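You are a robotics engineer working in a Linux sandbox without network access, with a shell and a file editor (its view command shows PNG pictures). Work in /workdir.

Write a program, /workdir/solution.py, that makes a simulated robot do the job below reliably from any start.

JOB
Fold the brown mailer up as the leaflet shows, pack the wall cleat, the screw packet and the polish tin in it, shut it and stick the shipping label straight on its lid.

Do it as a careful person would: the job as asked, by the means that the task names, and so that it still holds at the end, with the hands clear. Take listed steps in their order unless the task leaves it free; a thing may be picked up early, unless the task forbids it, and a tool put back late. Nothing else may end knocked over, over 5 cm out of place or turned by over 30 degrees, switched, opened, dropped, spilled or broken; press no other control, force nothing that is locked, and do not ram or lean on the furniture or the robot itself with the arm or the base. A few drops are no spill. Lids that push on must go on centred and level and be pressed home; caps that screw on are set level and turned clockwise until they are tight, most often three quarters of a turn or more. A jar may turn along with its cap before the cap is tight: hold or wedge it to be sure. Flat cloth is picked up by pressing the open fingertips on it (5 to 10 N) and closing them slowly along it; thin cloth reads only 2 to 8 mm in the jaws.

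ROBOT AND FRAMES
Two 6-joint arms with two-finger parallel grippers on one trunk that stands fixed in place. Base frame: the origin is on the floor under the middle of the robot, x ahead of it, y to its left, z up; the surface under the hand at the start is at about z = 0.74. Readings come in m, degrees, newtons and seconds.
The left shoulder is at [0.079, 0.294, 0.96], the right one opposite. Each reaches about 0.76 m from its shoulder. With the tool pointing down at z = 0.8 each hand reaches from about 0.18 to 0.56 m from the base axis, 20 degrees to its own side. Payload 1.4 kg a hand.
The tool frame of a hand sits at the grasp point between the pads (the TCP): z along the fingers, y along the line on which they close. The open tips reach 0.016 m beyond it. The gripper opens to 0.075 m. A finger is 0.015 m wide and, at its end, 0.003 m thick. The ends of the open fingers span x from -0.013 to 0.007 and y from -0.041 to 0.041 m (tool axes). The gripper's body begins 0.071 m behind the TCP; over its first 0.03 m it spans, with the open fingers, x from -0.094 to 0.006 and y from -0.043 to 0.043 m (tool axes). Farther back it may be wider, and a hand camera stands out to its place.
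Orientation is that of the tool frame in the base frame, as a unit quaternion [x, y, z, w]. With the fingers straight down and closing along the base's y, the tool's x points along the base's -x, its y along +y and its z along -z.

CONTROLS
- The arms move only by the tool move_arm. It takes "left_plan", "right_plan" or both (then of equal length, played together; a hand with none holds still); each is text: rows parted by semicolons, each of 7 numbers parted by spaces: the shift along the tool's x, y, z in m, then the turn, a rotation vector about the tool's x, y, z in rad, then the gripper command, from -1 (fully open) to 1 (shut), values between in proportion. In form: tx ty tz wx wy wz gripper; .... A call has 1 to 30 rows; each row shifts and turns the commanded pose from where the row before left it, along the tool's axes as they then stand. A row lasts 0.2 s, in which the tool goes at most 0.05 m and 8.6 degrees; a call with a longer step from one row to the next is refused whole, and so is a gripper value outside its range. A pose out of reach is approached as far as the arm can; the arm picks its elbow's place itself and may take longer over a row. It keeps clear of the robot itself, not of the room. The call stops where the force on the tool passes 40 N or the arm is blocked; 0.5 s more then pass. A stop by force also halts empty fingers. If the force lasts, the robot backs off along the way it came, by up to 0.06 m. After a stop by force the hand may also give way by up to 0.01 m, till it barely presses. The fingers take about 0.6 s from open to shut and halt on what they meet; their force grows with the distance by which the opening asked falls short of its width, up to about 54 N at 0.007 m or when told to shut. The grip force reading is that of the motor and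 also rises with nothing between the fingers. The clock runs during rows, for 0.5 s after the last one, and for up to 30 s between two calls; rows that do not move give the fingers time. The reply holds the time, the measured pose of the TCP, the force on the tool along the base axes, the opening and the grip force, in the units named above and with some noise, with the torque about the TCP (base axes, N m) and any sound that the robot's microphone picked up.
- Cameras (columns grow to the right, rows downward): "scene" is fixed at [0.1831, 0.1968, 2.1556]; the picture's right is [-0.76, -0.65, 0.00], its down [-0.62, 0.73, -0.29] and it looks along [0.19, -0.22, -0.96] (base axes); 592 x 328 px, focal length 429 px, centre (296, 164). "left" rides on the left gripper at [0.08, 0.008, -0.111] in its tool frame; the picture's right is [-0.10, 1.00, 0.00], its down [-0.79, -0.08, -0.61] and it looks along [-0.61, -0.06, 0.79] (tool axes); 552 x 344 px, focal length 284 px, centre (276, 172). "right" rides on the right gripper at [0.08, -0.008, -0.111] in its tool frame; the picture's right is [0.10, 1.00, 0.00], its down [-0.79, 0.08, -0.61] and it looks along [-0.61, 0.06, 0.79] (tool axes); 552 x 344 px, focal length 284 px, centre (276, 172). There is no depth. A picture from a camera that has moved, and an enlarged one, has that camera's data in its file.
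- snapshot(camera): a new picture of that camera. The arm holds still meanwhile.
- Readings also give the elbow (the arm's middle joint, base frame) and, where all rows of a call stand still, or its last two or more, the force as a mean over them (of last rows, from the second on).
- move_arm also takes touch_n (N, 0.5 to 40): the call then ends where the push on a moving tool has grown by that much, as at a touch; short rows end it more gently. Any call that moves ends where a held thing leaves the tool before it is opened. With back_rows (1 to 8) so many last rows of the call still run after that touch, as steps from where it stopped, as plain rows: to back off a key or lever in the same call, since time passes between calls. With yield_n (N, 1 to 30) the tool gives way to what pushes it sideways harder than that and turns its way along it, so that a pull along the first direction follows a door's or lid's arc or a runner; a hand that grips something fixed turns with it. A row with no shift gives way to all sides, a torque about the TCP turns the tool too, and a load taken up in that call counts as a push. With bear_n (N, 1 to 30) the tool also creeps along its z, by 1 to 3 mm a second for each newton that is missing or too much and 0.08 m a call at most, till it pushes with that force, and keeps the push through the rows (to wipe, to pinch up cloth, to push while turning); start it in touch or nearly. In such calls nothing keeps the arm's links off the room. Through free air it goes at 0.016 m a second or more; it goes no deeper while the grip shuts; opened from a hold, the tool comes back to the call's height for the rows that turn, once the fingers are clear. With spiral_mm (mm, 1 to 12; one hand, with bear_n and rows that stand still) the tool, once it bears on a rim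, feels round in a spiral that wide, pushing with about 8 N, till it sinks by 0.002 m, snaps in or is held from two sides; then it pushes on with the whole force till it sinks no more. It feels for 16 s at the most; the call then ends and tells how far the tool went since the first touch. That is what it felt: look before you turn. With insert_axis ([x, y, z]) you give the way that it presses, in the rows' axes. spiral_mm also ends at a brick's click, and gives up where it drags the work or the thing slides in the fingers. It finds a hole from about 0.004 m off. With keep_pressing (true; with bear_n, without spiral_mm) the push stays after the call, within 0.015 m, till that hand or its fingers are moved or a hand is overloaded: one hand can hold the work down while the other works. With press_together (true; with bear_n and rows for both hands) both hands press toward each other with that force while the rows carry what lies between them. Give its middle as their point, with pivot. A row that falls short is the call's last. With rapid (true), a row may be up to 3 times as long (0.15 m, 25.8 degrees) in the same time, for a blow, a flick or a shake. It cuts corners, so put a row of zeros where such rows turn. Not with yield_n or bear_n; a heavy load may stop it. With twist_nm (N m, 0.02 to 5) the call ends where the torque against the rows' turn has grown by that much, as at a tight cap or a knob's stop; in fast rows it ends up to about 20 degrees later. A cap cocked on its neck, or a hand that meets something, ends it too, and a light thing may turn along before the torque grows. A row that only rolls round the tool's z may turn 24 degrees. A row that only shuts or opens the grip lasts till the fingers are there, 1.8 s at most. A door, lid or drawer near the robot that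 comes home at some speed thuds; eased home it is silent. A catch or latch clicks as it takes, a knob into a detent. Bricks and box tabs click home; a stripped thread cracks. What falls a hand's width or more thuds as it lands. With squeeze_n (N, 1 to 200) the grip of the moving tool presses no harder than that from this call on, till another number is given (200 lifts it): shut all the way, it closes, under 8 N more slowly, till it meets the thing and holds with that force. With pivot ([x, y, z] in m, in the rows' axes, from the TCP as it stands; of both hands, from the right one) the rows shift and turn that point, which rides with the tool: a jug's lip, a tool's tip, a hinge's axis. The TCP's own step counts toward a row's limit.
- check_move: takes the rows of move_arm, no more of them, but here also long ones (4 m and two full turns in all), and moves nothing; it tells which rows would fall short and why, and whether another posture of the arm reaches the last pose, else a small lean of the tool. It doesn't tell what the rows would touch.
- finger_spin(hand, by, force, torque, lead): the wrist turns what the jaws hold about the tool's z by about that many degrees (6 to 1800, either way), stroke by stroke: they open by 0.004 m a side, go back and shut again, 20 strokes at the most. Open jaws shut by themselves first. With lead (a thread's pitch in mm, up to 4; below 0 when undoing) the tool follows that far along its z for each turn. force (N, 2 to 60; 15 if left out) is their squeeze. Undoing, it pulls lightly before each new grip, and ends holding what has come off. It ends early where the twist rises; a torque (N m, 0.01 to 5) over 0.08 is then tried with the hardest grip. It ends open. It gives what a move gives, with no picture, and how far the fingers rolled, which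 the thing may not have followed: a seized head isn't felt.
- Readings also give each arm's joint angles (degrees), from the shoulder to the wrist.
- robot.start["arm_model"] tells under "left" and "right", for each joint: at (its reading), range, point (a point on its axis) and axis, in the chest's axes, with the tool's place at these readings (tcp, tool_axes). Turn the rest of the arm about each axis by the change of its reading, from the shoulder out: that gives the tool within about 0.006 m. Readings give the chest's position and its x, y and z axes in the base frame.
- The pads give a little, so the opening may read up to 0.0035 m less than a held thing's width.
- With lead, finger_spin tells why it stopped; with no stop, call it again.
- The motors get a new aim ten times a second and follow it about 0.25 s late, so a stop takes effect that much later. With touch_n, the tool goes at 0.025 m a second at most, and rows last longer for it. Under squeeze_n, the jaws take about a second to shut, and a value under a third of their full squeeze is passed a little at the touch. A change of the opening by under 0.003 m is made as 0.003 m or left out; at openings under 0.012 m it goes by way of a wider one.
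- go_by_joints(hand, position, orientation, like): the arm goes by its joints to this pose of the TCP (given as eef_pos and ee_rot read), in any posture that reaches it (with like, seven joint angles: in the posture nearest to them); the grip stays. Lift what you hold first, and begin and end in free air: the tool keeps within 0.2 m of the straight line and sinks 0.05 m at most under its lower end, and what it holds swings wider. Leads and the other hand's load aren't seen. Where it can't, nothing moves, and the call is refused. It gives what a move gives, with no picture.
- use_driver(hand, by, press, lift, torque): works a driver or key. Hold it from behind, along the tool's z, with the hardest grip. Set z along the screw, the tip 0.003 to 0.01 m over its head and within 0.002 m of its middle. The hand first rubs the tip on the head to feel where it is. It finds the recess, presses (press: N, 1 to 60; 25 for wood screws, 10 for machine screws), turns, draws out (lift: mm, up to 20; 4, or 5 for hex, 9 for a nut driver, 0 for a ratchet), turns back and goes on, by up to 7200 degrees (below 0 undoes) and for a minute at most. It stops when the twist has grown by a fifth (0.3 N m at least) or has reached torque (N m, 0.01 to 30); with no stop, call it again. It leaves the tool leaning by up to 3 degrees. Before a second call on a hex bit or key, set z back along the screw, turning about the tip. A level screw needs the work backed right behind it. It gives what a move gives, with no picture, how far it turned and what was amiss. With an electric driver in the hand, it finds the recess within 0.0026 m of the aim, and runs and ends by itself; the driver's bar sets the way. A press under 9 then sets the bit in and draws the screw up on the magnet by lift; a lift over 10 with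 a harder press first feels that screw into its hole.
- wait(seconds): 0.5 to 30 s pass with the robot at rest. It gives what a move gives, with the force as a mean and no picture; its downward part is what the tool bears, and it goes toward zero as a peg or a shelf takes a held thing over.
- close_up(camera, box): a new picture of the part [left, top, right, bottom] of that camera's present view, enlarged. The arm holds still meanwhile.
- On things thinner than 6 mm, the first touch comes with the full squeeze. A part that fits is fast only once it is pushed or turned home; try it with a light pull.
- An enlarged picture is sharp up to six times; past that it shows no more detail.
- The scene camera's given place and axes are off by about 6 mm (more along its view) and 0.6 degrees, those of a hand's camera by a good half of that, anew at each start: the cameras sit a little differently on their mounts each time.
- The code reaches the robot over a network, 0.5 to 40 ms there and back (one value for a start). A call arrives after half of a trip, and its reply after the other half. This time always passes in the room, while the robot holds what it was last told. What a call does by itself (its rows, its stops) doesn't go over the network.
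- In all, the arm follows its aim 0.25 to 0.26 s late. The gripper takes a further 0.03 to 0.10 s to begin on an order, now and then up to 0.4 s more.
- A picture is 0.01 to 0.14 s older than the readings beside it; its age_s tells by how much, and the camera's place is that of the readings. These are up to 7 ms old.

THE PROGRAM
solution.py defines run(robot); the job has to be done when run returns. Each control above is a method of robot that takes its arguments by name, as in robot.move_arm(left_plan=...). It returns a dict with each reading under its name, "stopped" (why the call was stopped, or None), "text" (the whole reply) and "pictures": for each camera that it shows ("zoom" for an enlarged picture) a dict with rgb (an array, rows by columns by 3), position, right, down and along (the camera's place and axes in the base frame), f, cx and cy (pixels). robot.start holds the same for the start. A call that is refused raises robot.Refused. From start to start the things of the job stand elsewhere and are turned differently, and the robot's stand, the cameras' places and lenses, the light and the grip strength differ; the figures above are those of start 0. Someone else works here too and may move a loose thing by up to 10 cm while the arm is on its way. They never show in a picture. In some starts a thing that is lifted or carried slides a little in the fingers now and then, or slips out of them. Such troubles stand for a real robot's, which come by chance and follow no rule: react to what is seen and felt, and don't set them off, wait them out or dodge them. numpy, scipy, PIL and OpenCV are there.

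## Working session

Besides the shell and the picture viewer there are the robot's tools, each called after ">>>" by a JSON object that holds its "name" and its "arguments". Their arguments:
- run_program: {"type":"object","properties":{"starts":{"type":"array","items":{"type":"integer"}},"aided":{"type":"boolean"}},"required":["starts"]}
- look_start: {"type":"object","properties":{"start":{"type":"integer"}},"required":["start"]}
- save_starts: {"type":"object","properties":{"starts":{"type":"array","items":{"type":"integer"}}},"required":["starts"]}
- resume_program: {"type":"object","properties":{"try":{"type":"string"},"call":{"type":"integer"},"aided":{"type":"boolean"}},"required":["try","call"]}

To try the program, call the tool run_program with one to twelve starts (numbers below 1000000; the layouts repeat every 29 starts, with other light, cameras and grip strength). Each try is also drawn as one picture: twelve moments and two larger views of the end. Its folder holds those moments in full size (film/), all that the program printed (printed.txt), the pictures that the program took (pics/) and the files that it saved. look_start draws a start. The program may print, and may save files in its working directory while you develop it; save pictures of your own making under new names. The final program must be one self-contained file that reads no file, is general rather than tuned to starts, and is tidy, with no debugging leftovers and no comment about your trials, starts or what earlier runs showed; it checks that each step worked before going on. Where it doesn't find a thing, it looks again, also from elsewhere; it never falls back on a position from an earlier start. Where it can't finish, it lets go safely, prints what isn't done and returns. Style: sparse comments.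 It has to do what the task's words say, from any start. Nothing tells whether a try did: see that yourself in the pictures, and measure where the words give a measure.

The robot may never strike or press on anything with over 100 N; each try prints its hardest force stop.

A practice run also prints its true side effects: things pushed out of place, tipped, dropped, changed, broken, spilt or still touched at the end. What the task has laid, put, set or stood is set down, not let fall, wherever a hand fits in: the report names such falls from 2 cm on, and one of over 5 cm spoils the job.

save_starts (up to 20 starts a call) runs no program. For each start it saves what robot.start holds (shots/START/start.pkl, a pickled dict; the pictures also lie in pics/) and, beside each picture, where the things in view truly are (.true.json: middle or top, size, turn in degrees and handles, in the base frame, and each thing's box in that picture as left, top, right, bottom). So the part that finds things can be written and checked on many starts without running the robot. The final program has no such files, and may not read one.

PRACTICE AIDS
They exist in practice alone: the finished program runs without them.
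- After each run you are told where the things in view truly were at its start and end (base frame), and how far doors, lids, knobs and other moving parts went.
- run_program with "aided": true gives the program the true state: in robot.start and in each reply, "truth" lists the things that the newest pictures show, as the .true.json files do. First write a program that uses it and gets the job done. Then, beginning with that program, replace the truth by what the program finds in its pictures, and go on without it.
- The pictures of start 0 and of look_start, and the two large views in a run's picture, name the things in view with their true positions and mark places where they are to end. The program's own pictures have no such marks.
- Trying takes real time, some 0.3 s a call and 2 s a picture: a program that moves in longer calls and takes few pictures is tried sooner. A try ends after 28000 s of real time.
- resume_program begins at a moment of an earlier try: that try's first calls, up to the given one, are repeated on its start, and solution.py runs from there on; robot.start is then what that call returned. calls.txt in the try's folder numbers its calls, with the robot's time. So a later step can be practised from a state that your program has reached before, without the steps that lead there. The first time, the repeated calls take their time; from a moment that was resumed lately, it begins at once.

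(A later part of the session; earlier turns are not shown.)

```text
truly, at the end (base frame, m): brown mailer middle [0.368, 0.002, 0.741], turned -86.0 degrees; shipping label middle [0.367, -0.021, 0.81], turned -89.0 degrees; label feeder middle [0.362, -0.385, 0.777], turned -73.0 degrees; brown mailer left wall top middle [0.362, 0.102, 0.811], turned to 81.5 degrees (shut 90.0, open 0.0); brown mailer right wall top middle [0.374, -0.098, 0.811], turned to 80.8 degrees (shut 90.0, open 0.0); brown mailer left front ear middle [0.325, 0.099, 0.775], turned to 89.6 degrees (shut 90.0, open 0.0); brown mailer right front ear middle [0.338, -0.101, 0.775], turned to 89.6 degrees (shut 90.0, open 0.0); brown mailer left outer wall middle [0.361, 0.105, 0.776], turned to 89.7 degrees (shut 90.0, open 0.0); brown mailer left inner wall middle [0.362, 0.098, 0.777], turned to 97.8 degrees (shut 90.0, open 0.0); brown mailer left lid wing middle [0.362, 0.092, 0.782], turned to 92.3 degrees (shut 90.0, open 0.0); brown mailer right outer wall middle [0.374, -0.102, 0.776], turned to 89.7 degrees (shut 90.0, open 0.0); brown mailer right inner wall middle [0.374, -0.095, 0.778], turned to 98.6 degrees (shut 90.0, open 0.0); brown mailer right lid wing middle [0.373, -0.089, 0.782], turned to 92.4 degrees (shut 90.0, open 0.0); brown mailer lid middle [0.368, 0.002, 0.808], turned to 90.9 degrees (shut 90.0, open 0.0); brown mailer front wall middle [0.302, -0.002, 0.776], turned to 89.3 degrees (shut 90.0, open 0.0); brown mailer tuck flap middle [0.305, -0.002, 0.775], turned to 88.7 degrees (shut 90.0, open 0.0)
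truly, parts that move: brown mailer right inner wall turns from 90 (shut) to 0 (open) degrees: 0 at the start, 0 to 109.6 on the way, 98.6 at the end; brown mailer right wall top turns from 90 (shut) to 0 (open) degrees: 0 at the start, 0 to 98.3 on the way, 80.8 at the end; fence lock lever turns from 0 (shut) to 75 (open) degrees: -0 at the start, -0 to -0 on the way, -0 at the end; brown mailer right outer wall turns from 90 (shut) to 0 (open) degrees: 0 at the start, 0 to 90.4 on the way, 89.7 at the end; brown mailer right front ear turns from 90 (shut) to 0 (open) degrees: -0 at the start, -42 to 172 on the way, 89.6 at the end; brown mailer right back ear turns from 90 (shut) to 0 (open) degrees: 0 at the start, 0 to 172 on the way, 89.6 at the end; brown mailer left inner wall turns from 90 (shut) to 0 (open) degrees: 0 at the start, 0 to 108.8 on the way, 97.8 at the end; brown mailer left front ear turns from 90 (shut) to 0 (open) degrees: -0 at the start, -42 to 172 on the way, 89.6 at the end
DONE 479

start 417: the program ran to its end; ended at 1040 s after 588 calls; force stops 0; side effects: none; picture: runs/099_start417/film.png
truly, at the start (base frame, m): brown mailer middle [0.49, -0.072, 0.741], turned 62.0 degrees; wall cleat middle [0.38, 0.352, 0.748], turned 88.0 degrees; brown mailer inside top [0.486, -0.071, 0.743], turned 62.0 degrees; screw packet middle [0.516, 0.238, 0.748], turned -106.0 degrees; polish tin middle [0.411, 0.249, 0.748], turned 123.0 degrees; shipping label middle [0.428, -0.39, 0.815], turned -64.0 degrees; brown mailer left back ear middle [0.342, -0.141, 0.741], turned to 0.0 degrees (shut 90.0, open 0.0); brown mailer right lid wing middle [0.368, 0.125, 0.741], turned to 0.0 degrees (shut 90.0, open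 0.0); brown mailer left lid wing middle [0.259, -0.084, 0.741], turned to 0.0 degrees (shut 90.0, open 0.0); brown mailer right back ear middle [0.463, 0.088, 0.741], turned to 0.0 degrees (shut 90.0, open 0.0); brown mailer left outer wall middle [0.426, -0.195, 0.741], turned to 0.0 degrees (shut 90.0, open 0.0); brown mailer left wall top middle [0.408, -0.228, 0.741], turned to 0.0 degrees (shut 90.0, open 0.0); brown mailer back wall middle [0.401, -0.026, 0.741], turned to -0.0 degrees (shut 90.0, open 0.0); brown mailer left inner wall middle [0.391, -0.261, 0.741], turned to 0.0 degrees (shut 90.0, open 0.0); brown mailer lid middle [0.314, 0.02, 0.741], turned to -0.0 degrees (shut 90.0, open 0.0); brown mailer tuck flap middle [0.23, 0.064, 0.741], turned to -0.0 degrees (shut 90.0, open 0.0)
truly, at the end (base frame, m): shipping label middle [0.443, -0.021, 0.81], turned -49.0 degrees; label feeder middle [0.458, -0.375, 0.777], turned -64.0 degrees; brown mailer left wall top middle [0.366, 0.074, 0.811], turned to 81.6 degrees (shut 90.0, open 0.0); brown mailer left outer wall middle [0.364, 0.076, 0.776], turned to 89.7 degrees (shut 90.0, open 0.0); brown mailer left inner wall middle [0.369, 0.071, 0.777], turned to 97.8 degrees (shut 90.0, open 0.0); brown mailer left lid wing middle [0.373, 0.067, 0.782], turned to 92.6 degrees (shut 90.0, open 0.0); brown mailer front wall middle [0.381, -0.045, 0.776], turned to 89.3 degrees (shut 90.0, open 0.0); brown mailer tuck flap middle [0.383, -0.043, 0.775], turned to 88.7 degrees (shut 90.0, open 0.0); brown mailer right wall top middle [0.496, -0.079, 0.811], turned to 81.0 degrees (shut 90.0, open 0.0); brown mailer right lid wing middle [0.49, -0.072, 0.782], turned to 92.5 degrees (shut 90.0, open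 0.0); brown mailer right outer wall middle [0.498, -0.081, 0.776], turned to 89.7 degrees (shut 90.0, open 0.0); brown mailer right inner wall middle [0.493, -0.076, 0.778], turned to 98.3 degrees (shut 90.0, open 0.0); brown mailer lid middle [0.431, -0.002, 0.808], turned to 90.9 degrees (shut 90.0, open 0.0); brown mailer back wall middle [0.481, 0.039, 0.776], turned to 91.0 degrees (shut 90.0, open 0.0); fence lock lever middle [0.64, 0.51, 0.935], turned to -0.0 degrees (shut 0.0, open 75.0)
truly, parts that move: brown mailer left back ear turns from 90 (shut) to 0 (open) degrees: 0 at the start, 0 to 172 on the way, 89.6 at the end; brown mailer right lid wing turns from 90 (shut) to 0 (open) degrees: 0 at the start, -0.1 to 172 on the way, 92.5 at the end; brown mailer left lid wing turns from 90 (shut) to 0 (open) degrees: 0 at the start, 0 to 172 on the way, 92.6 at the end; brown mailer right back ear turns from 90 (shut) to 0 (open) degrees: 0 at the start, 0 to 172 on the way, 89.6 at the end; brown mailer left outer wall turns from 90 (shut) to 0 (open) degrees: 0 at the start, -0.1 to 90.4 on the way, 89.7 at the end; brown mailer left wall top turns from 90 (shut) to 0 (open) degrees: 0 at the start, 0 to 99 on the way, 81.6 at the end; brown mailer back wall turns from 90 (shut) to 0 (open) degrees: -0 at the start, -0 to 92 on the way, 91 at the end; brown mailer left inner wall turns from 90 (shut) to 0 (open) degrees: 0 at the start, 0 to 106.4 on the way, 97.8 at the end
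DONE 588

start 418: the program ran to its end; ended at 880 s after 515 calls; force stops 0; side effects: none; picture: runs/099_start418/film.png
truly, at the start (base frame, m): brown mailer middle [0.356, -0.05, 0.741], turned -82.0 degrees; wall cleat middle [0.343, 0.254, 0.748], turned 101.0 degrees; brown mailer inside top [0.36, -0.049, 0.743], turned -82.0 degrees; screw packet middle [0.514, 0.222, 0.748], turned -135.0 degrees; polish tin middle [0.543, 0.364, 0.748], turned 14.0 degrees; shipping label middle [0.352, -0.382, 0.815], turned -80.0 degrees; brown mailer front wall middle [0.258, -0.064, 0.741], turned to 0.0 degrees (shut 90.0, open 0.0); brown mailer right front ear middle [0.277, -0.192, 0.741], turned to 0.0 degrees (shut 90.0, open 0.0); brown mailer left front ear middle [0.24, 0.064, 0.741], turned to -0.0 degrees (shut 90.0, open 0.0); brown mailer right outer wall middle [0.376, -0.187, 0.741], turned to 0.0 degrees (shut 90.0, open 0.0); brown mailer left outer wall middle [0.337, 0.087, 0.741], turned to 0.0 degrees (shut 90.0, open 0.0); brown mailer back wall middle [0.456, -0.036, 0.741], turned to -0.0 degrees (shut 90.0, open 0.0); brown mailer right wall top middle [0.382, -0.224, 0.741], turned to 0.0 degrees (shut 90.0, open 0.0); brown mailer left wall top middle [0.331, 0.124, 0.741], turned to 0.0 degrees (shut 90.0, open 0.0); brown mailer right inner wall middle [0.387, -0.261, 0.741], turned to 0.0 degrees (shut 90.0, open 0.0); brown mailer right back ear middle [0.473, -0.164, 0.741], turned to 0.0 degrees (shut 90.0, open 0.0)
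truly, at the end (base frame, m): shipping label middle [0.376, -0.025, 0.81], turned -85.0 degrees; label feeder middle [0.385, -0.377, 0.777], turned -80.0 degrees; brown mailer left wall top middle [0.363, 0.098, 0.811], turned to 80.7 degrees (shut 90.0, open 0.0); brown mailer right wall top middle [0.382, -0.101, 0.811], turned to 81.7 degrees (shut 90.0, open 0.0); brown mailer left front ear middle [0.327, 0.095, 0.775], turned to 89.6 degrees (shut 90.0, open 0.0); brown mailer right front ear middle [0.346, -0.104, 0.775], turned to 89.6 degrees (shut 90.0, open 0.0); brown mailer left outer wall middle [0.363, 0.102, 0.776], turned to 89.7 degrees (shut 90.0, open 0.0); brown mailer left inner wall middle [0.364, 0.095, 0.778], turned to 98.6 degrees (shut 90.0, open 0.0); brown mailer left lid wing middle [0.364, 0.089, 0.782], turned to 92.8 degrees (shut 90.0, open 0.0); brown mailer right outer wall middle [0.382, -0.104, 0.776], turned to 89.7 degrees (shut 90.0, open 0.0); brown mailer right inner wall middle [0.382, -0.097, 0.777], turned to 97.7 degrees (shut 90.0, open 0.0); brown mailer right lid wing middle [0.382, -0.092, 0.782], turned to 92.1 degrees (shut 90.0, open 0.0); brown mailer front wall middle [0.307, -0.008, 0.776], turned to 89.3 degrees (shut 90.0, open 0.0); brown mailer tuck flap middle [0.31, -0.007, 0.775], turned to 88.7 degrees (shut 90.0, open 0.0); brown mailer lid middle [0.373, -0.001, 0.808], turned to 91.0 degrees (shut 90.0, open 0.0); brown mailer back wall middle [0.437, 0.005, 0.776], turned to 91.1 degrees (shut 90.0, open 0.0)
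truly, parts that move: brown mailer front wall turns from 90 (shut) to 0 (open) degrees: 0 at the start, 0 to 150.4 on the way, 89.3 at the end; brown mailer right front ear turns from 90 (shut) to 0 (open) degrees: 0 at the start, -42 to 172 on the way, 89.6 at the end; brown mailer left front ear turns from 90 (shut) to 0 (open) degrees: -0 at the start, -42 to 172 on the way, 89.6 at the end; brown mailer right outer wall turns from 90 (shut) to 0 (open) degrees: 0 at the start, 0 to 90.4 on the way, 89.7 at the end; brown mailer left outer wall turns from 90 (shut) to 0 (open) degrees: 0 at the start, -0.3 to 90.4 on the way, 89.7 at the end; brown mailer back wall turns from 90 (shut) to 0 (open) degrees: -0 at the start, -0 to 92 on the way, 91.1 at the end; brown mailer right wall top turns from 90 (shut) to 0 (open) degrees: 0 at the start, 0 to 98.1 on the way, 81.7 at the end; brown mailer left wall top turns from 90 (shut) to 0 (open) degrees: 0 at the start, -0.1 to 98 on the way, 80.7 at the end
DONE 515

start 420: the program ran to its end; ended at 1073 s after 603 calls; force stops 1, the hardest at 42 N; side effects: none; picture: runs/099_start420/film.png
truly, at the start (base frame, m): brown mailer middle [0.339, 0.052, 0.741], turned -116.0 degrees; wall cleat middle [0.228, 0.311, 0.748], turned -141.0 degrees; brown mailer inside top [0.343, 0.05, 0.743], turned -116.0 degrees; screw packet middle [0.509, 0.37, 0.748], turned -59.0 degrees; polish tin middle [0.509, 0.192, 0.748], turned -177.0 degrees; shipping label middle [0.248, -0.387, 0.815], turned -108.0 degrees; brown mailer right outer wall middle [0.278, -0.072, 0.741], turned to 0.0 degrees (shut 90.0, open 0.0); brown mailer left front ear middle [0.308, 0.211, 0.741], turned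 to -0.0 degrees (shut 90.0, open 0.0); brown mailer right wall top middle [0.262, -0.106, 0.741], turned to 0.0 degrees (shut 90.0, open 0.0); brown mailer left outer wall middle [0.4, 0.175, 0.741], turned to 0.0 degrees (shut 90.0, open 0.0); brown mailer right front ear middle [0.193, -0.021, 0.741], turned to -0.0 degrees (shut 90.0, open 0.0); brown mailer left wall top middle [0.417, 0.209, 0.741], turned to 0.0 degrees (shut 90.0, open 0.0); brown mailer right inner wall middle [0.245, -0.14, 0.741], turned to 0.0 degrees (shut 90.0, open 0.0); brown mailer left inner wall middle [0.433, 0.243, 0.741], turned to 0.0 degrees (shut 90.0, open 0.0); brown mailer right back ear middle [0.371, -0.108, 0.741], turned to 0.0 degrees (shut 90.0, open 0.0); brown mailer front wall middle [0.25, 0.096, 0.741], turned to 0.0 degrees (shut 90.0, open 0.0)
truly, at the end (base frame, m): brown mailer middle [0.43, -0.003, 0.741], turned -70.0 degrees; shipping label middle [0.435, -0.027, 0.81], turned -74.0 degrees; label feeder middle [0.28, -0.397, 0.777], turned -108.0 degrees; brown mailer left wall top middle [0.396, 0.091, 0.811], turned to 80.8 degrees (shut 90.0, open 0.0); brown mailer left outer wall middle [0.395, 0.094, 0.776], turned to 89.7 degrees (shut 90.0, open 0.0); brown mailer left front ear middle [0.362, 0.078, 0.775], turned to 89.6 degrees (shut 90.0, open 0.0); brown mailer left inner wall middle [0.397, 0.087, 0.778], turned to 98.5 degrees (shut 90.0, open 0.0); brown mailer right front ear middle [0.431, -0.11, 0.775], turned to 89.6 degrees (shut 90.0, open 0.0); brown mailer left lid wing middle [0.4, 0.082, 0.782], turned to 92.6 degrees (shut 90.0, open 0.0); brown mailer right wall top middle [0.465, -0.097, 0.811], turned to 81.8 degrees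 (shut 90.0, open 0.0); brown mailer right outer wall middle [0.466, -0.1, 0.776], turned to 89.7 degrees (shut 90.0, open 0.0); brown mailer right lid wing middle [0.462, -0.088, 0.782], turned to 92.5 degrees (shut 90.0, open 0.0); brown mailer right inner wall middle [0.464, -0.094, 0.777], turned to 97.5 degrees (shut 90.0, open 0.0); fence lock lever middle [0.54, 0.56, 0.935], turned to -0.0 degrees (shut 0.0, open 75.0); brown mailer front wall middle [0.369, -0.026, 0.776], turned to 89.4 degrees (shut 90.0, open 0.0); brown mailer tuck flap middle [0.371, -0.025, 0.775], turned to 88.6 degrees (shut 90.0, open 0.0)
truly, parts that move: brown mailer right outer wall turns from 90 (shut) to 0 (open) degrees: 0 at the start, 0 to 90.4 on the way, 89.7 at the end; brown mailer left front ear turns from 90 (shut) to 0 (open) degrees: -0 at the start, -53.8 to 172 on the way, 89.6 at the end; brown mailer right wall top turns from 90 (shut) to 0 (open) degrees: 0 at the start, -0.1 to 98.1 on the way, 81.8 at the end; brown mailer left outer wall turns from 90 (shut) to 0 (open) degrees: 0 at the start, -0.1 to 90.4 on the way, 89.7 at the end; brown mailer right front ear turns from 90 (shut) to 0 (open) degrees: -0 at the start, -53.8 to 172 on the way, 89.6 at the end; brown mailer left wall top turns from 90 (shut) to 0 (open) degrees: 0 at the start, -0.4 to 98.8 on the way, 80.8 at the end; brown mailer right inner wall turns from 90 (shut) to 0 (open) degrees: 0 at the start, 0 to 110.4 on the way, 97.5 at the end; brown mailer left inner wall turns from 90 (shut) to 0 (open) degrees: 0 at the start, 0 to 111.6 on the way, 98.5 at the end
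DONE 603

start 422: the program ran to its end; ended at 866 s after 494 calls; force stops 0; side effects: none; picture: runs/099_start422/film.png
truly, at the start (base frame, m): brown mailer middle [0.359, -0.008, 0.741], turned -86.0 degrees; wall cleat middle [0.361, 0.336, 0.748], turned 73.0 degrees; brown mailer inside top [0.363, -0.008, 0.743], turned -86.0 degrees; screw packet middle [0.631, 0.23, 0.748], turned -30.0 degrees; polish tin middle [0.496, 0.379, 0.748], turned -11.0 degrees; shipping label middle [0.49, -0.328, 0.815], turned -81.0 degrees; brown mailer front wall middle [0.26, -0.015, 0.741], turned to 0.0 degrees (shut 90.0, open 0.0); brown mailer left inner wall middle [0.345, 0.204, 0.741], turned to 0.0 degrees (shut 90.0, open 0.0); brown mailer left wall top middle [0.347, 0.167, 0.741], turned to 0.0 degrees (shut 90.0, open 0.0); brown mailer right front ear middle [0.269, -0.144, 0.741], turned to -0.0 degrees (shut 90.0, open 0.0); brown mailer left outer wall middle [0.35, 0.129, 0.741], turned to 0.0 degrees (shut 90.0, open 0.0); brown mailer left front ear middle [0.252, 0.114, 0.741], turned to -0.0 degrees (shut 90.0, open 0.0); brown mailer right outer wall middle [0.368, -0.146, 0.741], turned to 0.0 degrees (shut 90.0, open 0.0); brown mailer left back ear middle [0.449, 0.128, 0.741], turned to 0.0 degrees (shut 90.0, open 0.0); brown mailer right wall top middle [0.371, -0.184, 0.741], turned to 0.0 degrees (shut 90.0, open 0.0); brown mailer back wall middle [0.459, -0.002, 0.741], turned to -0.0 degrees (shut 90.0, open 0.0)
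truly, at the end (base frame, m): shipping label middle [0.377, -0.002, 0.81], turned -86.0 degrees; brown mailer left wall top middle [0.364, 0.123, 0.811], turned to 81.1 degrees (shut 90.0, open 0.0); brown mailer left outer wall middle [0.363, 0.126, 0.776], turned to 89.7 degrees (shut 90.0, open 0.0); brown mailer left inner wall middle [0.364, 0.119, 0.778], turned to 98.2 degrees (shut 90.0, open 0.0); brown mailer left lid wing middle [0.365, 0.114, 0.782], turned to 91.9 degrees (shut 90.0, open 0.0); brown mailer right wall top middle [0.378, -0.077, 0.811], turned to 80.6 degrees (shut 90.0, open 0.0); brown mailer right front ear middle [0.342, -0.08, 0.775], turned to 89.6 degrees (shut 90.0, open 0.0); label feeder middle [0.522, -0.323, 0.777], turned -81.0 degrees; brown mailer right outer wall middle [0.379, -0.08, 0.776], turned to 89.7 degrees (shut 90.0, open 0.0); brown mailer right inner wall middle [0.378, -0.073, 0.778], turned to 98.7 degrees (shut 90.0, open 0.0); brown mailer right lid wing middle [0.378, -0.068, 0.782], turned to 92.5 degrees (shut 90.0, open 0.0); brown mailer lid middle [0.371, 0.023, 0.808], turned to 91.0 degrees (shut 90.0, open 0.0); brown mailer front wall middle [0.305, 0.018, 0.776], turned to 89.3 degrees (shut 90.0, open 0.0); brown mailer tuck flap middle [0.308, 0.018, 0.775], turned to 88.6 degrees (shut 90.0, open 0.0); brown mailer back wall middle [0.436, 0.028, 0.776], turned to 91.0 degrees (shut 90.0, open 0.0); fence lock lever middle [0.64, 0.56, 0.935], turned to -0.0 degrees (shut 0.0, open 75.0)
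truly, parts that move: brown mailer front wall turns from 90 (shut) to 0 (open) degrees: 0 at the start, 0 to 147.7 on the way, 89.3 at the end; brown mailer left inner wall turns from 90 (shut) to 0 (open) degrees: 0 at the start, 0 to 110.3 on the way, 98.2 at the end; brown mailer left wall top turns from 90 (shut) to 0 (open) degrees: 0 at the start, 0 to 98.2 on the way, 81.1 at the end; brown mailer right front ear turns from 90 (shut) to 0 (open) degrees: -0 at the start, -30.3 to 172 on the way, 89.6 at the end; brown mailer left outer wall turns from 90 (shut) to 0 (open) degrees: 0 at the start, -0.1 to 90.4 on the way, 89.7 at the end; brown mailer left front ear turns from 90 (shut) to 0 (open) degrees: -0 at the start, -30.3 to 172 on the way, 89.6 at the end; brown mailer right outer wall turns from 90 (shut) to 0 (open) degrees: 0 at the start, 0 to 90.4 on the way, 89.7 at the end; brown mailer left back ear turns from 90 (shut) to 0 (open) degrees: 0 at the start, 0 to 172 on the way, 89.6 at the end
DONE 494

start 424: the program ran to its end; ended at 928 s after 512 calls; force stops 0; side effects: none; picture: runs/099_start424/film.png
truly, at the start (base frame, m): brown mailer middle [0.325, -0.031, 0.741], turned -113.0 degrees; wall cleat middle [0.264, 0.273, 0.748], turned 13.0 degrees; brown mailer inside top [0.328, -0.032, 0.743], turned -113.0 degrees; screw packet middle [0.582, 0.302, 0.748], turned -171.0 degrees; polish tin middle [0.461, 0.323, 0.748], turned 50.0 degrees; shipping label middle [0.4, -0.392, 0.815], turned -70.0 degrees; brown mailer left inner wall middle [0.409, 0.165, 0.741], turned to 0.0 degrees (shut 90.0, open 0.0); brown mailer left wall top middle [0.394, 0.131, 0.741], turned to 0.0 degrees (shut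 90.0, open 0.0); brown mailer right outer wall middle [0.27, -0.157, 0.741], turned to 0.0 degrees (shut 90.0, open 0.0); brown mailer left outer wall middle [0.379, 0.096, 0.741], turned to 0.0 degrees (shut 90.0, open 0.0); brown mailer left front ear middle [0.285, 0.127, 0.741], turned to -0.0 degrees (shut 90.0, open 0.0); brown mailer right back ear middle [0.364, -0.189, 0.741], turned to 0.0 degrees (shut 90.0, open 0.0); brown mailer right wall top middle [0.255, -0.192, 0.741], turned to 0.0 degrees (shut 90.0, open 0.0); brown mailer back wall middle [0.417, -0.07, 0.741], turned to -0.0 degrees (shut 90.0, open 0.0); brown mailer right front ear middle [0.183, -0.111, 0.741], turned to -0.0 degrees (shut 90.0, open 0.0); brown mailer right inner wall middle [0.24, -0.226, 0.741], turned to 0.0 degrees (shut 90.0, open 0.0)
truly, at the end (base frame, m): brown mailer middle [0.367, -0.001, 0.741], turned -85.0 degrees; shipping label middle [0.375, -0.026, 0.81], turned -86.0 degrees; label feeder middle [0.431, -0.381, 0.777], turned -71.0 degrees; brown mailer left wall top middle [0.359, 0.098, 0.811], turned to 80.0 degrees (shut 90.0, open 0.0); brown mailer right wall top middle [0.375, -0.101, 0.811], turned to 82.3 degrees (shut 90.0, open 0.0); brown mailer right front ear middle [0.338, -0.104, 0.775], turned to 89.6 degrees (shut 90.0, open 0.0); brown mailer left outer wall middle [0.358, 0.102, 0.776], turned to 89.7 degrees (shut 90.0, open 0.0); brown mailer left inner wall middle [0.359, 0.095, 0.778], turned to 99.3 degrees (shut 90.0, open 0.0); brown mailer left lid wing middle [0.36, 0.089, 0.782], turned to 92.4 degrees (shut 90.0, open 0.0); brown mailer right outer wall middle [0.375, -0.105, 0.776], turned to 89.7 degrees (shut 90.0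, open 0.0); brown mailer right inner wall middle [0.374, -0.097, 0.777], turned to 97.0 degrees (shut 90.0, open 0.0); brown mailer right lid wing middle [0.374, -0.092, 0.782], turned to 92.5 degrees (shut 90.0, open 0.0); brown mailer lid middle [0.367, -0.001, 0.808], turned to 91.1 degrees (shut 90.0, open 0.0); brown mailer front wall middle [0.301, -0.007, 0.776], turned to 89.4 degrees (shut 90.0, open 0.0); brown mailer tuck flap middle [0.304, -0.006, 0.775], turned to 88.6 degrees (shut 90.0, open 0.0); fence lock lever middle [0.59, 0.51, 0.935], turned to -0.0 degrees (shut 0.0, open 75.0)
truly, parts that move: brown mailer left inner wall turns from 90 (shut) to 0 (open) degrees: 0 at the start, 0 to 108.3 on the way, 99.3 at the end; brown mailer left wall top turns from 90 (shut) to 0 (open) degrees: 0 at the start, -0.2 to 98.2 on the way, 80 at the end; brown mailer right outer wall turns from 90 (shut) to 0 (open) degrees: 0 at the start, 0 to 90.4 on the way, 89.7 at the end; brown mailer left outer wall turns from 90 (shut) to 0 (open) degrees: 0 at the start, -0.1 to 90.4 on the way, 89.7 at the end; brown mailer left front ear turns from 90 (shut) to 0 (open) degrees: -0 at the start, -47.2 to 172 on the way, 89.6 at the end; brown mailer right back ear turns from 90 (shut) to 0 (open) degrees: 0 at the start, 0 to 172 on the way, 89.6 at the end; brown mailer right wall top turns from 90 (shut) to 0 (open) degrees: 0 at the start, -0.1 to 98.1 on the way, 82.3 at the end; brown mailer back wall turns from 90 (shut) to 0 (open) degrees: -0 at the start, -0 to 92 on the way, 91 at the end
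DONE 512

start 425: the program ran to its end; ended at 896 s after 497 calls; force stops 0; side effects: none; picture: runs/099_start425/film.png
truly, at the start (base frame, m): brown mailer middle [0.347, 0.007, 0.741], turned -119.0 degrees; wall cleat middle [0.266, 0.359, 0.748], turned -53.0 degrees; brown mailer inside top [0.35, 0.005, 0.743], turned -119.0 degrees; screw packet middle [0.591, 0.237, 0.748], turned 155.0 degrees; polish tin middle [0.472, 0.348, 0.748], turned -30.0 degrees; shipping label middle [0.394, -0.358, 0.815], turned -76.0 degrees; brown mailer right outer wall middle [0.28, -0.114, 0.741], turned to 0.0 degrees (shut 90.0, open 0.0); brown mailer right front ear middle [0.197, -0.058, 0.741], turned to -0.0 degrees (shut 90.0, open 0.0); brown mailer right wall top middle [0.261, -0.147, 0.741], turned to 0.0 degrees (shut 90.0, open 0.0); brown mailer front wall middle [0.259, 0.055, 0.741], turned to 0.0 degrees (shut 90.0, open 0.0); brown mailer right inner wall middle [0.243, -0.179, 0.741], turned to 0.0 degrees (shut 90.0, open 0.0); brown mailer right back ear middle [0.37, -0.154, 0.741], turned to 0.0 degrees (shut 90.0, open 0.0); brown mailer back wall middle [0.434, -0.042, 0.741], turned to -0.0 degrees (shut 90.0, open 0.0); brown mailer left front ear middle [0.323, 0.168, 0.741], turned to -0.0 degrees (shut 90.0, open 0.0); brown mailer left inner wall middle [0.45, 0.193, 0.741], turned to 0.0 degrees (shut 90.0, open 0.0); brown mailer left wall top middle [0.432, 0.161, 0.741], turned to 0.0 degrees (shut 90.0, open 0.0)
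truly, at the end (base frame, m): shipping label middle [0.384, -0.023, 0.81], turned -86.0 degrees; label feeder middle [0.425, -0.35, 0.777], turned -76.0 degrees; brown mailer left wall top middle [0.376, 0.098, 0.811], turned to 80.7 degrees (shut 90.0, open 0.0); brown mailer right wall top middle [0.391, -0.102, 0.811], turned to 79.8 degrees (shut 90.0, open 0.0); brown mailer right front ear middle [0.354, -0.104, 0.775], turned to 89.6 degrees (shut 90.0, open 0.0); brown mailer left outer wall middle [0.376, 0.101, 0.776], turned to 89.7 degrees (shut 90.0, open 0.0); brown mailer left inner wall middle [0.377, 0.094, 0.778], turned to 98.6 degrees (shut 90.0, open 0.0); brown mailer right outer wall middle [0.391, -0.105, 0.776], turned to 89.7 degrees (shut 90.0, open 0.0); brown mailer left lid wing middle [0.377, 0.089, 0.782], turned to 93.0 degrees (shut 90.0, open 0.0); brown mailer right inner wall middle [0.39, -0.098, 0.778], turned to 99.5 degrees (shut 90.0, open 0.0); brown mailer right lid wing middle [0.39, -0.092, 0.782], turned to 92.7 degrees (shut 90.0, open 0.0); fence lock lever middle [0.54, 0.56, 0.935], turned to -0.0 degrees (shut 0.0, open 75.0); brown mailer front wall middle [0.318, -0.007, 0.776], turned to 89.4 degrees (shut 90.0, open 0.0); brown mailer tuck flap middle [0.321, -0.006, 0.775], turned to 88.6 degrees (shut 90.0, open 0.0); brown mailer lid middle [0.384, -0.002, 0.808], turned to 91.1 degrees (shut 90.0, open 0.0); brown mailer back wall middle [0.448, 0.003, 0.776], turned to 91.0 degrees (shut 90.0, open 0.0)
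truly, parts that move: brown mailer right outer wall turns from 90 (shut) to 0 (open) degrees: 0 at the start, 0 to 90.4 on the way, 89.7 at the end; brown mailer right front ear turns from 90 (shut) to 0 (open) degrees: -0 at the start, -34.4 to 172 on the way, 89.6 at the end; brown mailer right wall top turns from 90 (shut) to 0 (open) degrees: 0 at the start, 0 to 94.5 on the way, 79.8 at the end; brown mailer front wall turns from 90 (shut) to 0 (open) degrees: 0 at the start, 0 to 148.6 on the way, 89.4 at the end; brown mailer right inner wall turns from 90 (shut) to 0 (open) degrees: 0 at the start, 0 to 108.4 on the way, 99.5 at the end; brown mailer right back ear turns from 90 (shut) to 0 (open) degrees: 0 at the start, 0 to 172 on the way, 89.6 at the end; brown mailer back wall turns from 90 (shut) to 0 (open) degrees: -0 at the start, -0.1 to 92 on the way, 91 at the end; brown mailer left front ear turns from 90 (shut) to 0 (open) degrees: -0 at the start, -34.4 to 172 on the way, 89.6 at the end
DONE 497
```

```bash
cd /workdir && cp -r src src_099 && grep -H "Looking again\|STOPPED\|stuck" runs/099_*/log.txt | cut -c1-200; echo; tail -70 runs/099_start379/log.txt | cut -c1-260
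```

```text
runs/099_start384/log.txt:  [211] STOPPED stopped in row 4 (left hand): the held thing left the tool; the commanded pose is now the measured one
runs/099_start384/log.txt:  [236] STOPPED stopped in row 4 (right hand): the held thing left the tool; the commanded pose is now the measured one
runs/099_start384/log.txt:[460] stuck 1.00 [ 3.6  0.8 -0.3] [ 1.7  0.  -0.6]
runs/099_start406/log.txt:Looking again, as the right wall has not rolled over
runs/099_start406/log.txt:[556] stuck 1.00 [ 4.8  3.  -0.2] [1.9 0.  0.8]
runs/099_start411/log.txt:  [372] STOPPED stopped in row 4 (left hand): the held thing left the tool; the commanded pose is now the measured one
runs/099_start411/log.txt:  [397] STOPPED stopped in row 4 (right hand): the held thing left the tool; the commanded pose is now the measured one
runs/099_start411/log.txt:[641] stuck 1.00 [-0.2 -4.  -0.2] [0.  0.  0.9]
runs/099_start412/log.txt:Looking again, as the screw packet is not between the fingers
runs/099_start412/log.txt:  [279] STOPPED stopped in row 4 (left hand): the held thing left the tool; the commanded pose is now the measured one
runs/099_start412/log.txt:  [301] STOPPED stopped in row 4 (right hand): the held thing left the tool; the commanded pose is now the measured one
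runs/099_start412/log.txt:[542] stuck 1.00 [ 2.1 -4.6 -0.1] [ 1.8 -0.   1. ]
runs/099_start415/log.txt:[479] stuck 1.00 [ 3.2 -1.2  0.1] [ 0.  0. -2.]
runs/099_start417/log.txt:Looking again, as the screw packet is not firmly in the fingers
runs/099_start417/log.txt:[588] stuck 1.00 [ 1.5 -4.1 -0.2] [ 2.1 -0.   0.4]
runs/099_start418/log.txt:Looking again, as the mailer does not look as it should
runs/099_start418/log.txt:[515] stuck 1.00 [3.6 1.1 0.2] [ 2.1 -0.  -0.6]
runs/099_start420/log.txt:  [246] STOPPED stopped in row 4 (left hand): the force on the tool passed its limit at 42 N (the readings are from after the stop); the commanded pose is now the measured on
runs/099_start420/log.txt:Looking again, as stopped in row 4 (left hand): the force on the tool passed its limit at 42 N (the readings are from after the stop); the commanded pose is now the measured 
runs/099_start420/log.txt:Looking again, as the left hand has not got the front ear flat on its wall
runs/099_start420/log.txt:Looking again, as the right hand has not got the front ear flat on its wall
runs/099_start420/log.txt:[603] stuck 1.00 [ 5.5 -3.2 -0.1] [ 1.7  0.  -4. ]
runs/099_start422/log.txt:[494] stuck 1.00 [ 4.6  4.6 -0.1] [ 1.8 -0.   0. ]
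runs/099_start424/log.txt:Looking again, as the right hand has not got the front ear flat on its wall
runs/099_start424/log.txt:  [262] STOPPED stopped in row 4 (left hand): the held thing left the tool; the commanded pose is now the measured one
runs/099_start424/log.txt:  [282] STOPPED stopped in row 2 (right hand): the held thing left the tool; the commanded pose is now the measured one
runs/099_start424/log.txt:[512] stuck 1.00 [ 4.7  6.6 -0. ] [ 1.8 -0.  -0.2]
runs/099_start425/log.txt:  [253] STOPPED stopped in row 4 (left hand): the held thing left the tool; the commanded pose is now the measured one
runs/099_start425/log.txt:[497] stuck 1.00 [ 0.9 -1.3 -0.1] [ 2.1  0.  -0.3]

[367] seen [374.2 -31.4] -71.5 0.58 | (374 -31 -71 0) front=89 Louter=90 Ltop=80 Rbe=90 Rfe=90 Rinner=98 Rtop=81
[370] in box wall cleat 0.70
[375]   packet 0.91 [447.3 343.1] 90 | [452. 339. 748.] -89.0
[375]   sh tin 0.85 [545.  321.3] 73 | [552. 317. 748.] -98.0
[377]   packet 0.96 [449. 343.] 90 | [452. 339. 748.] -89.0
[380]   lower 12 [ 0.5 -1.1 14. ] [-0.6 -0.2  2. ] -0.06
[381]   lower 7 [ 0.9 -0.9  9.2] [-0.3 -0.3  2.1] -0.05
[382]   lower 3 [-0.1 -1.3  4.7] [-1.6 -0.5  1.7] -0.03
[387] low [ 0.2 -0.9 -3.6] [-4.7 -1.3  6.2]
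[388] held 47.5
[395] down [-43.7 -15.1   5.2] [-1.1 -0.2  3.4] [ 8.1  4.4 -4.5] 47.5
[402] seen [373.5 -31.6] -71.4 0.58 | (374 -31 -71 0) front=89 Louter=90 Ltop=80 Rbe=90 Rfe=90 Rinner=98 Rtop=81
[405] in box screw packet 0.24
[407] in box, by hand screw packet 0.90
[413]   sh tin 0.86 [544.8 321.6] 86 | [552. 317. 748.] -98.0
[415]   sh tin 0.92 [549.9 317.8] 83 | [552. 317. 748.] -98.0
[418]   lower 12 [-0.3 -2.  14.4] [-0.4 -0.1  2. ] 0.02
[419]   lower 7 [-1.9 -1.6  8.2] [-3.  -0.8  1. ] 0.01
[420]   lower 3 [-0.8 -1.3  4.5] [-3.2 -0.2  1.9] 0.01
[423] low [-3.8 -2.2 -2.2] [ 0.8 -0.4  5.2]
[424] held 50.6
[431] down [ 37.9 -25.8   6.8] [ 0.2 -0.1  0.6] [ 9.2  5.1 -4.3] 50.6
[438] seen [373.5 -31.6] -71.4 0.58 | (374 -31 -71 0) front=89 Louter=90 Ltop=80 Rbe=90 Rfe=90 Rinner=98 Rtop=81
[441] in box polish tin 1.22
CK 6 441 t 813.5
[445]   lag [-1.5 -1.  -0. ]
[445]   lag [-1.5 -1.  -0. ]
[451] seen [376.8  -1.4] -87.9 0.72 | (377 -1 -88 0) Louter=90 Ltop=80 Rbe=90 Rinner=98 Router=90 Rtop=81
[454]   held r [ 54.9  68.7 215.2] [5.8 0.8 2.1] w2.1 
[456]   behind l [137.6  86.  143.9] [-0.2  0.6  1.4] w20.3 
[457]   90 l [106.6  50.9 144.3] [ 5.2  3.  -0.8] w51.7 
[458]   150 l [ 60.3  47.7 142.9] [-5.1  4.2  0.2] w22.0 
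[459]   shut l [ 59.3  56.9 143.1] [-0.9  1.8  1. ] w6.2 
[461]   free l [155.7  43.7 181.7] [-0.7 -1.6 -1.6] w56.2 
[468] seen [370.7  -4.7] -87.3 0.71 | (371 -4 -87 0) Lwing=93 Louter=90 Ltop=80 Rbe=90 Rinner=98 Router=90 Rtop=81
[471]   held l [ 49.2  60.6 220.1] [ 3.9 -0.5  3.7] w2.1 
[473]   behind r [141.4  92.4 135.5] [ 6.  -2.  -1.4] w20.2 
[474]   90 r [112.1  61.5 138.2] [ 6.8 -4.2 -0.7] w51.7 
[475]   150 r [ 63.6  54.8 138.3] [-6.8 -2.3  0. ] w21.8 
[476]   shut r [ 63.7  62.9 138.5] [-5.7 -0.8 -0.1] w6.4 
[478]   free r [161.8  52.3 178.9] [-3.5  2.  -0.8] w55.6 
[485] seen [367.8  -4.4] -87.3 0.50 | (368 -4 -87 0) Lwing=93 Louter=90 Ltop=80 Rbe=90 Rinner=98 Rwing=92 Router=90 Rtop=82
[492]   -22 85 2.5 [ 20.4  94.6 201.5] [-45.2 -75.   50.2] 
[493]   -45 125 3.5 [ 21.8 133.2 166. ] [-44.6 -75.2  50.7] 
[494]   -57 140 4 [ 23.3 151.2 141. ] [-43.8 -75.   51.1] 
[496]   -3 84 -0.50 [ 23.2  51.8 202.1] [-45.7 -73.9  50.1] 
[505] seen [360.3  -6.1] -86.2 0.77 lid=-16 | (360 -5 -86 0) Lwing=93 Louter=90 Ltop=81 Rbe=90 Rinner=98 Rwing=92 Router=90 Rtop=82 tuck=84
CK 7 505 t 965.7
[510]    [ -9.  -72.2  48.5] [ -9.6   1.3 126.9] [ 0.4 -0.9 -2.2] [3.7 7.  4.4] 
[512]    [ -0.2 -72.4 157.6] [ -9.3   1.4 127. ] [ 0.4 -0.9 -2.2] [3.7 7.  4.4] 
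[514]    [ -0.1 -46.3 107.4] [ -9.8   1.6 127.3] [-0.3 -5.2 -6.9] [3.  7.  6.2] 
[516]    [ -0.2 -51.7  86.3] [ -9.2  -8.  116.5] [ 0.7 -5.7 -8.1] [5.8 8.3 8.7] 
[517]    [ -2.7 -62.4  82.3] [ -8.7 -14.8 100.3] [ 0.7 -5.7 -8.1] [5.8 8.3 8.7] 
[521]    [ 308.3 -111.8  217.3] [ -7.3 -17.2  75.8] [ 0.7 -5.7 -8.1] [5.8 8.3 8.7] 
[533] seen [ 416.3 -312.6] -92.6 0.14 | (333 -105 -112 0) back=89 front=91 Lwing=93 lid=4 Rbe=90 Rinner=98 Rwing=92 Router=90 Rtop=82 tuck=84
Traceback (most recent call last):
  File "solution.py", line 2658, in dev_run
    try: step(job)
         ~~~~^^^^^
  File "solution.py", line 2528, in shut
    self.see({'lid': 91 if felt else 35, 'back': 91, 'tuck': 90})
    ~~~~~~~~^^^^^^^^^^^^^^^^^^^^^^^^^^^^^^^^^^^^^^^^^^^^^^^^^^^^^
  File "solution.py", line 2333, in see
    self.mailer = observe(self.rig, self.mailer.folded(angles or {}), *free)
                  ~~~~~~~^^^^^^^^^^^^^^^^^^^^^^^^^^^^^^^^^^^^^^^^^^^^^^^^^^^
  File "solution.py", line 1009, in observe
    raise Trouble('the mailer does not look as it should')
<run_path>.Trouble: the mailer does not look as it should

(333 -105 -112 0) back=89 front=91 Lwing=93 lid=4 Rbe=90 Rinner=98 Rwing=92 Router=90 Rtop=82 tuck=84
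```

View /workdir/runs/099_start379/film.png

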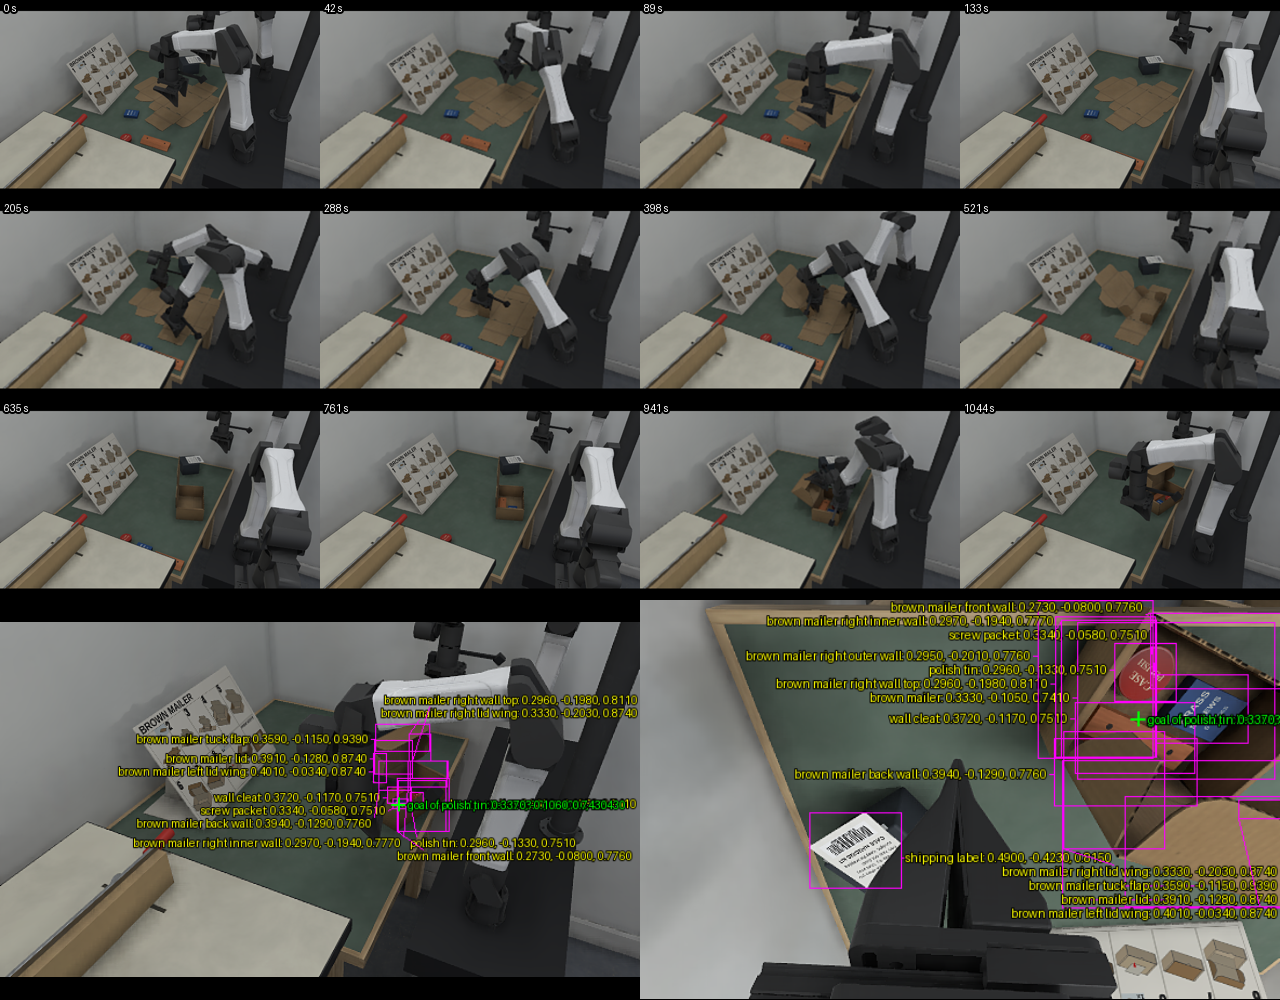

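```bash
cd /workdir && cat src/i_shut.py
```

```text
# ---------------------------------------------------------------- shutting

def grip_front(side):
    R = side.facing(40, 0, 88)
    side.go((side.tip(R, 130, -75, 130), 0.04), side.tip(R, 85, -66, 95))
    side.go(side.tip(R, 50, -65.6, 45), step=0.02, rest=1)
    side.go((side.tip(R, 50, -65.6, 45), 0), rest=4)
    expect_layers(side, 1, 'the front wall')


def crease_tuck(rig, mailer):
    """Holds the tuck and swings the lid back under it, which folds it further than the wrist could."""
    side, other = Side(rig, mailer, 'right'), Side(rig, mailer, 'left')
    grip_front(other)
    anchor = rig.goal('left')

    def pinch(lid, tuck, u=24, y=287, jaw=0):
        bent = Side(rig, mailer.folded({'lid': lid, 'tuck': tuck}), 'right')
        return astride(bent, 'tuck', u, y, 1.5 + jaw / 2, 1.5 - jaw / 2, 35)

    def bend(*stages):
        pushes = [mailer.way(0, cosd(lid), sind(lid)) * force for lid, _, force in stages]
        rig.move({'right': [rig.arm['right'].pushing(pinch(*stage[:2])[0], push) for stage, push in zip(stages, pushes)],
                  'left': [rig.arm['left'].pushing(anchor, -push) for push in pushes]}, step=0.01, swing=5, rest=1)
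        dbl(stages[-1], side, other)

    start = max(mailer.angles['lid'], 0) + 2, mailer.angles['tuck']
    side.go(pinch(*start, 135, 305, 55))
    side.go(pinch(*start, 70, 292, 55), pinch(*start, jaw=55), step=0.025, rest=1)
    side.go(pinch(*start), rest=4)
    expect_layers(side, 1, 'the tuck')
    bend((-5, 25, 0), (-12, 55, 1.5), (-22, 85, 2.5))
    bend((-35, 105, 3), (-45, 125, 3.5))
    bend((-52, 135, 4), (-57, 140, 4))
    rig.pause(SETTING)
    expect_layers(side, 1, 'the tuck')
    bend((-45, 127, 2), (-30, 110, 1), (-15, 95, 0), (-3, 84, -0.5))
    rig.pause(4)
    side.go(pinch(-3, 84, jaw=22), rest=2)
    side.go(pinch(-3, 84, 55, 342, 22), step=0.02)
    let_go(other, 0.035, 0.07)
    rig.move({hand: [parked(hand)] for hand in HANDS})


def shut_lid(rig, mailer):
    """The left hand brings the lid down from behind; the right one blocks the box, then keeps the tuck in."""
    left, right = Side(rig, mailer, 'left'), Side(rig, mailer, 'right')
    extra = {hand: np.zeros(3) for hand in HANDS}
    held = {}

    def on_lid(lid, force, r=88):
        R = left.facing(np.interp(lid, (-20, 50), (32, 36)), np.interp(lid, (-20, 50), (8, -8)), 88)
        T = tool(R, mailer.folded({'lid': lid}).at(-10, 134.5 + r, -3, 'lid'))
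        return T, mailer.way(0, -cosd(lid), -sind(lid)) * force

    def in_front(y, z, force=0, u=0):
        return right.tip(right.facing(3, 44, 88), u, y, z), mailer.way(0, force)

    def follow(**paths):
        """Plays the paths, then makes up for what the soft wrists give."""
        for _ in range(3):
            rig.move({hand: [shifted(rig.arm[hand].pushing(*stage), extra[hand]) for stage in path]
                      for hand, path in paths.items()}, step=0.008, rest=2)
            held.update({hand: path[-1] for hand, path in paths.items()})
            if rig.force('left')[2] > 14:
                raise Trouble('the lid is blocked')
            off = {hand: apply(T, TIP) - apply(rig.where(hand), TIP) for hand, (T, _) in held.items()}
            if max(map(norm, off.values())) < 4 * MM:
                break
            for hand in held:
                extra[hand] += 0.8 * off[hand]
            paths = {hand: [stage] for hand, stage in held.items()}
        dbl('', right, left, extra)

    start = on_lid(-40, 0, 100)[0]
    rig.move({'left': [(shifted(start, mailer.way(-140, -20, 40) * MM), 0), shifted(start, EZ * 0.02), start],
              'right': [(in_front(-90, 130, u=160)[0], 0), in_front(-90, 90)[0], in_front(-88, 50, u=-8)[0]]}, rest=1)
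    extra['right'] = settle(rig, 'right', in_front(-81, 47, u=-8)[0], 0, 3 * MM)
    follow(left=[on_lid(-20, 0, 105), on_lid(0, 1, 105), on_lid(20, 1.5, 100), on_lid(35, 2, 94), on_lid(52, 2.5)],
           right=[in_front(-73, 47, u=-8)])
    rig.pause(5)
    follow(right=[in_front(-80, 58), in_front(-95, 85), in_front(-95, 120), in_front(-72, 158)])
    follow(right=[in_front(-60, 135), in_front(-48, 107, 3)])
    follow(left=[on_lid(63, 3)], right=[in_front(-52, 87, 3)])
    follow(left=[on_lid(76, 3)], right=[in_front(-62, 85, 1.5)])
    right.go(in_front(-85, 105, u=45)[0], step=0.012)
    left.go(*[shifted(rig.arm['left'].pushing(*on_lid(*stage)), extra['left']) for stage in ((83, 4), (92, 8))], step=0.006)
    if apply(rig.where('left'), TIP)[2] > TABLE + 0.078:
        raise Trouble('the lid does not go all the way down')
    withdraw(rig, 'right')
    rig.pause(SETTING)
    dbl('', right, left, extra)
    withdraw(rig, 'left')


def is_shut(rig, mailer):
    """Looks across the box from its side: no card may show where an open lid would be."""
    travel(rig, 'left', tool(leaning(-70, 15), mailer.at(-285, -70, 275), rig.arm['left'].camera[:3, 3]), None, JAW)
    view = rig.look('left')
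    travel(rig, 'left', parked('left'))
    shows = [np.mean(card_evidence(view, np.array([mailer.folded({'lid': lid}).at(u, y, 0, 'lid') for u in (72, 86)
                                                   for y in (230, 242, 254)])) > 0) for lid in (0, 20, 40, 55, 70)]
    dbg_note('lid shows', *shows)
    return max(shows) < 0.6
```

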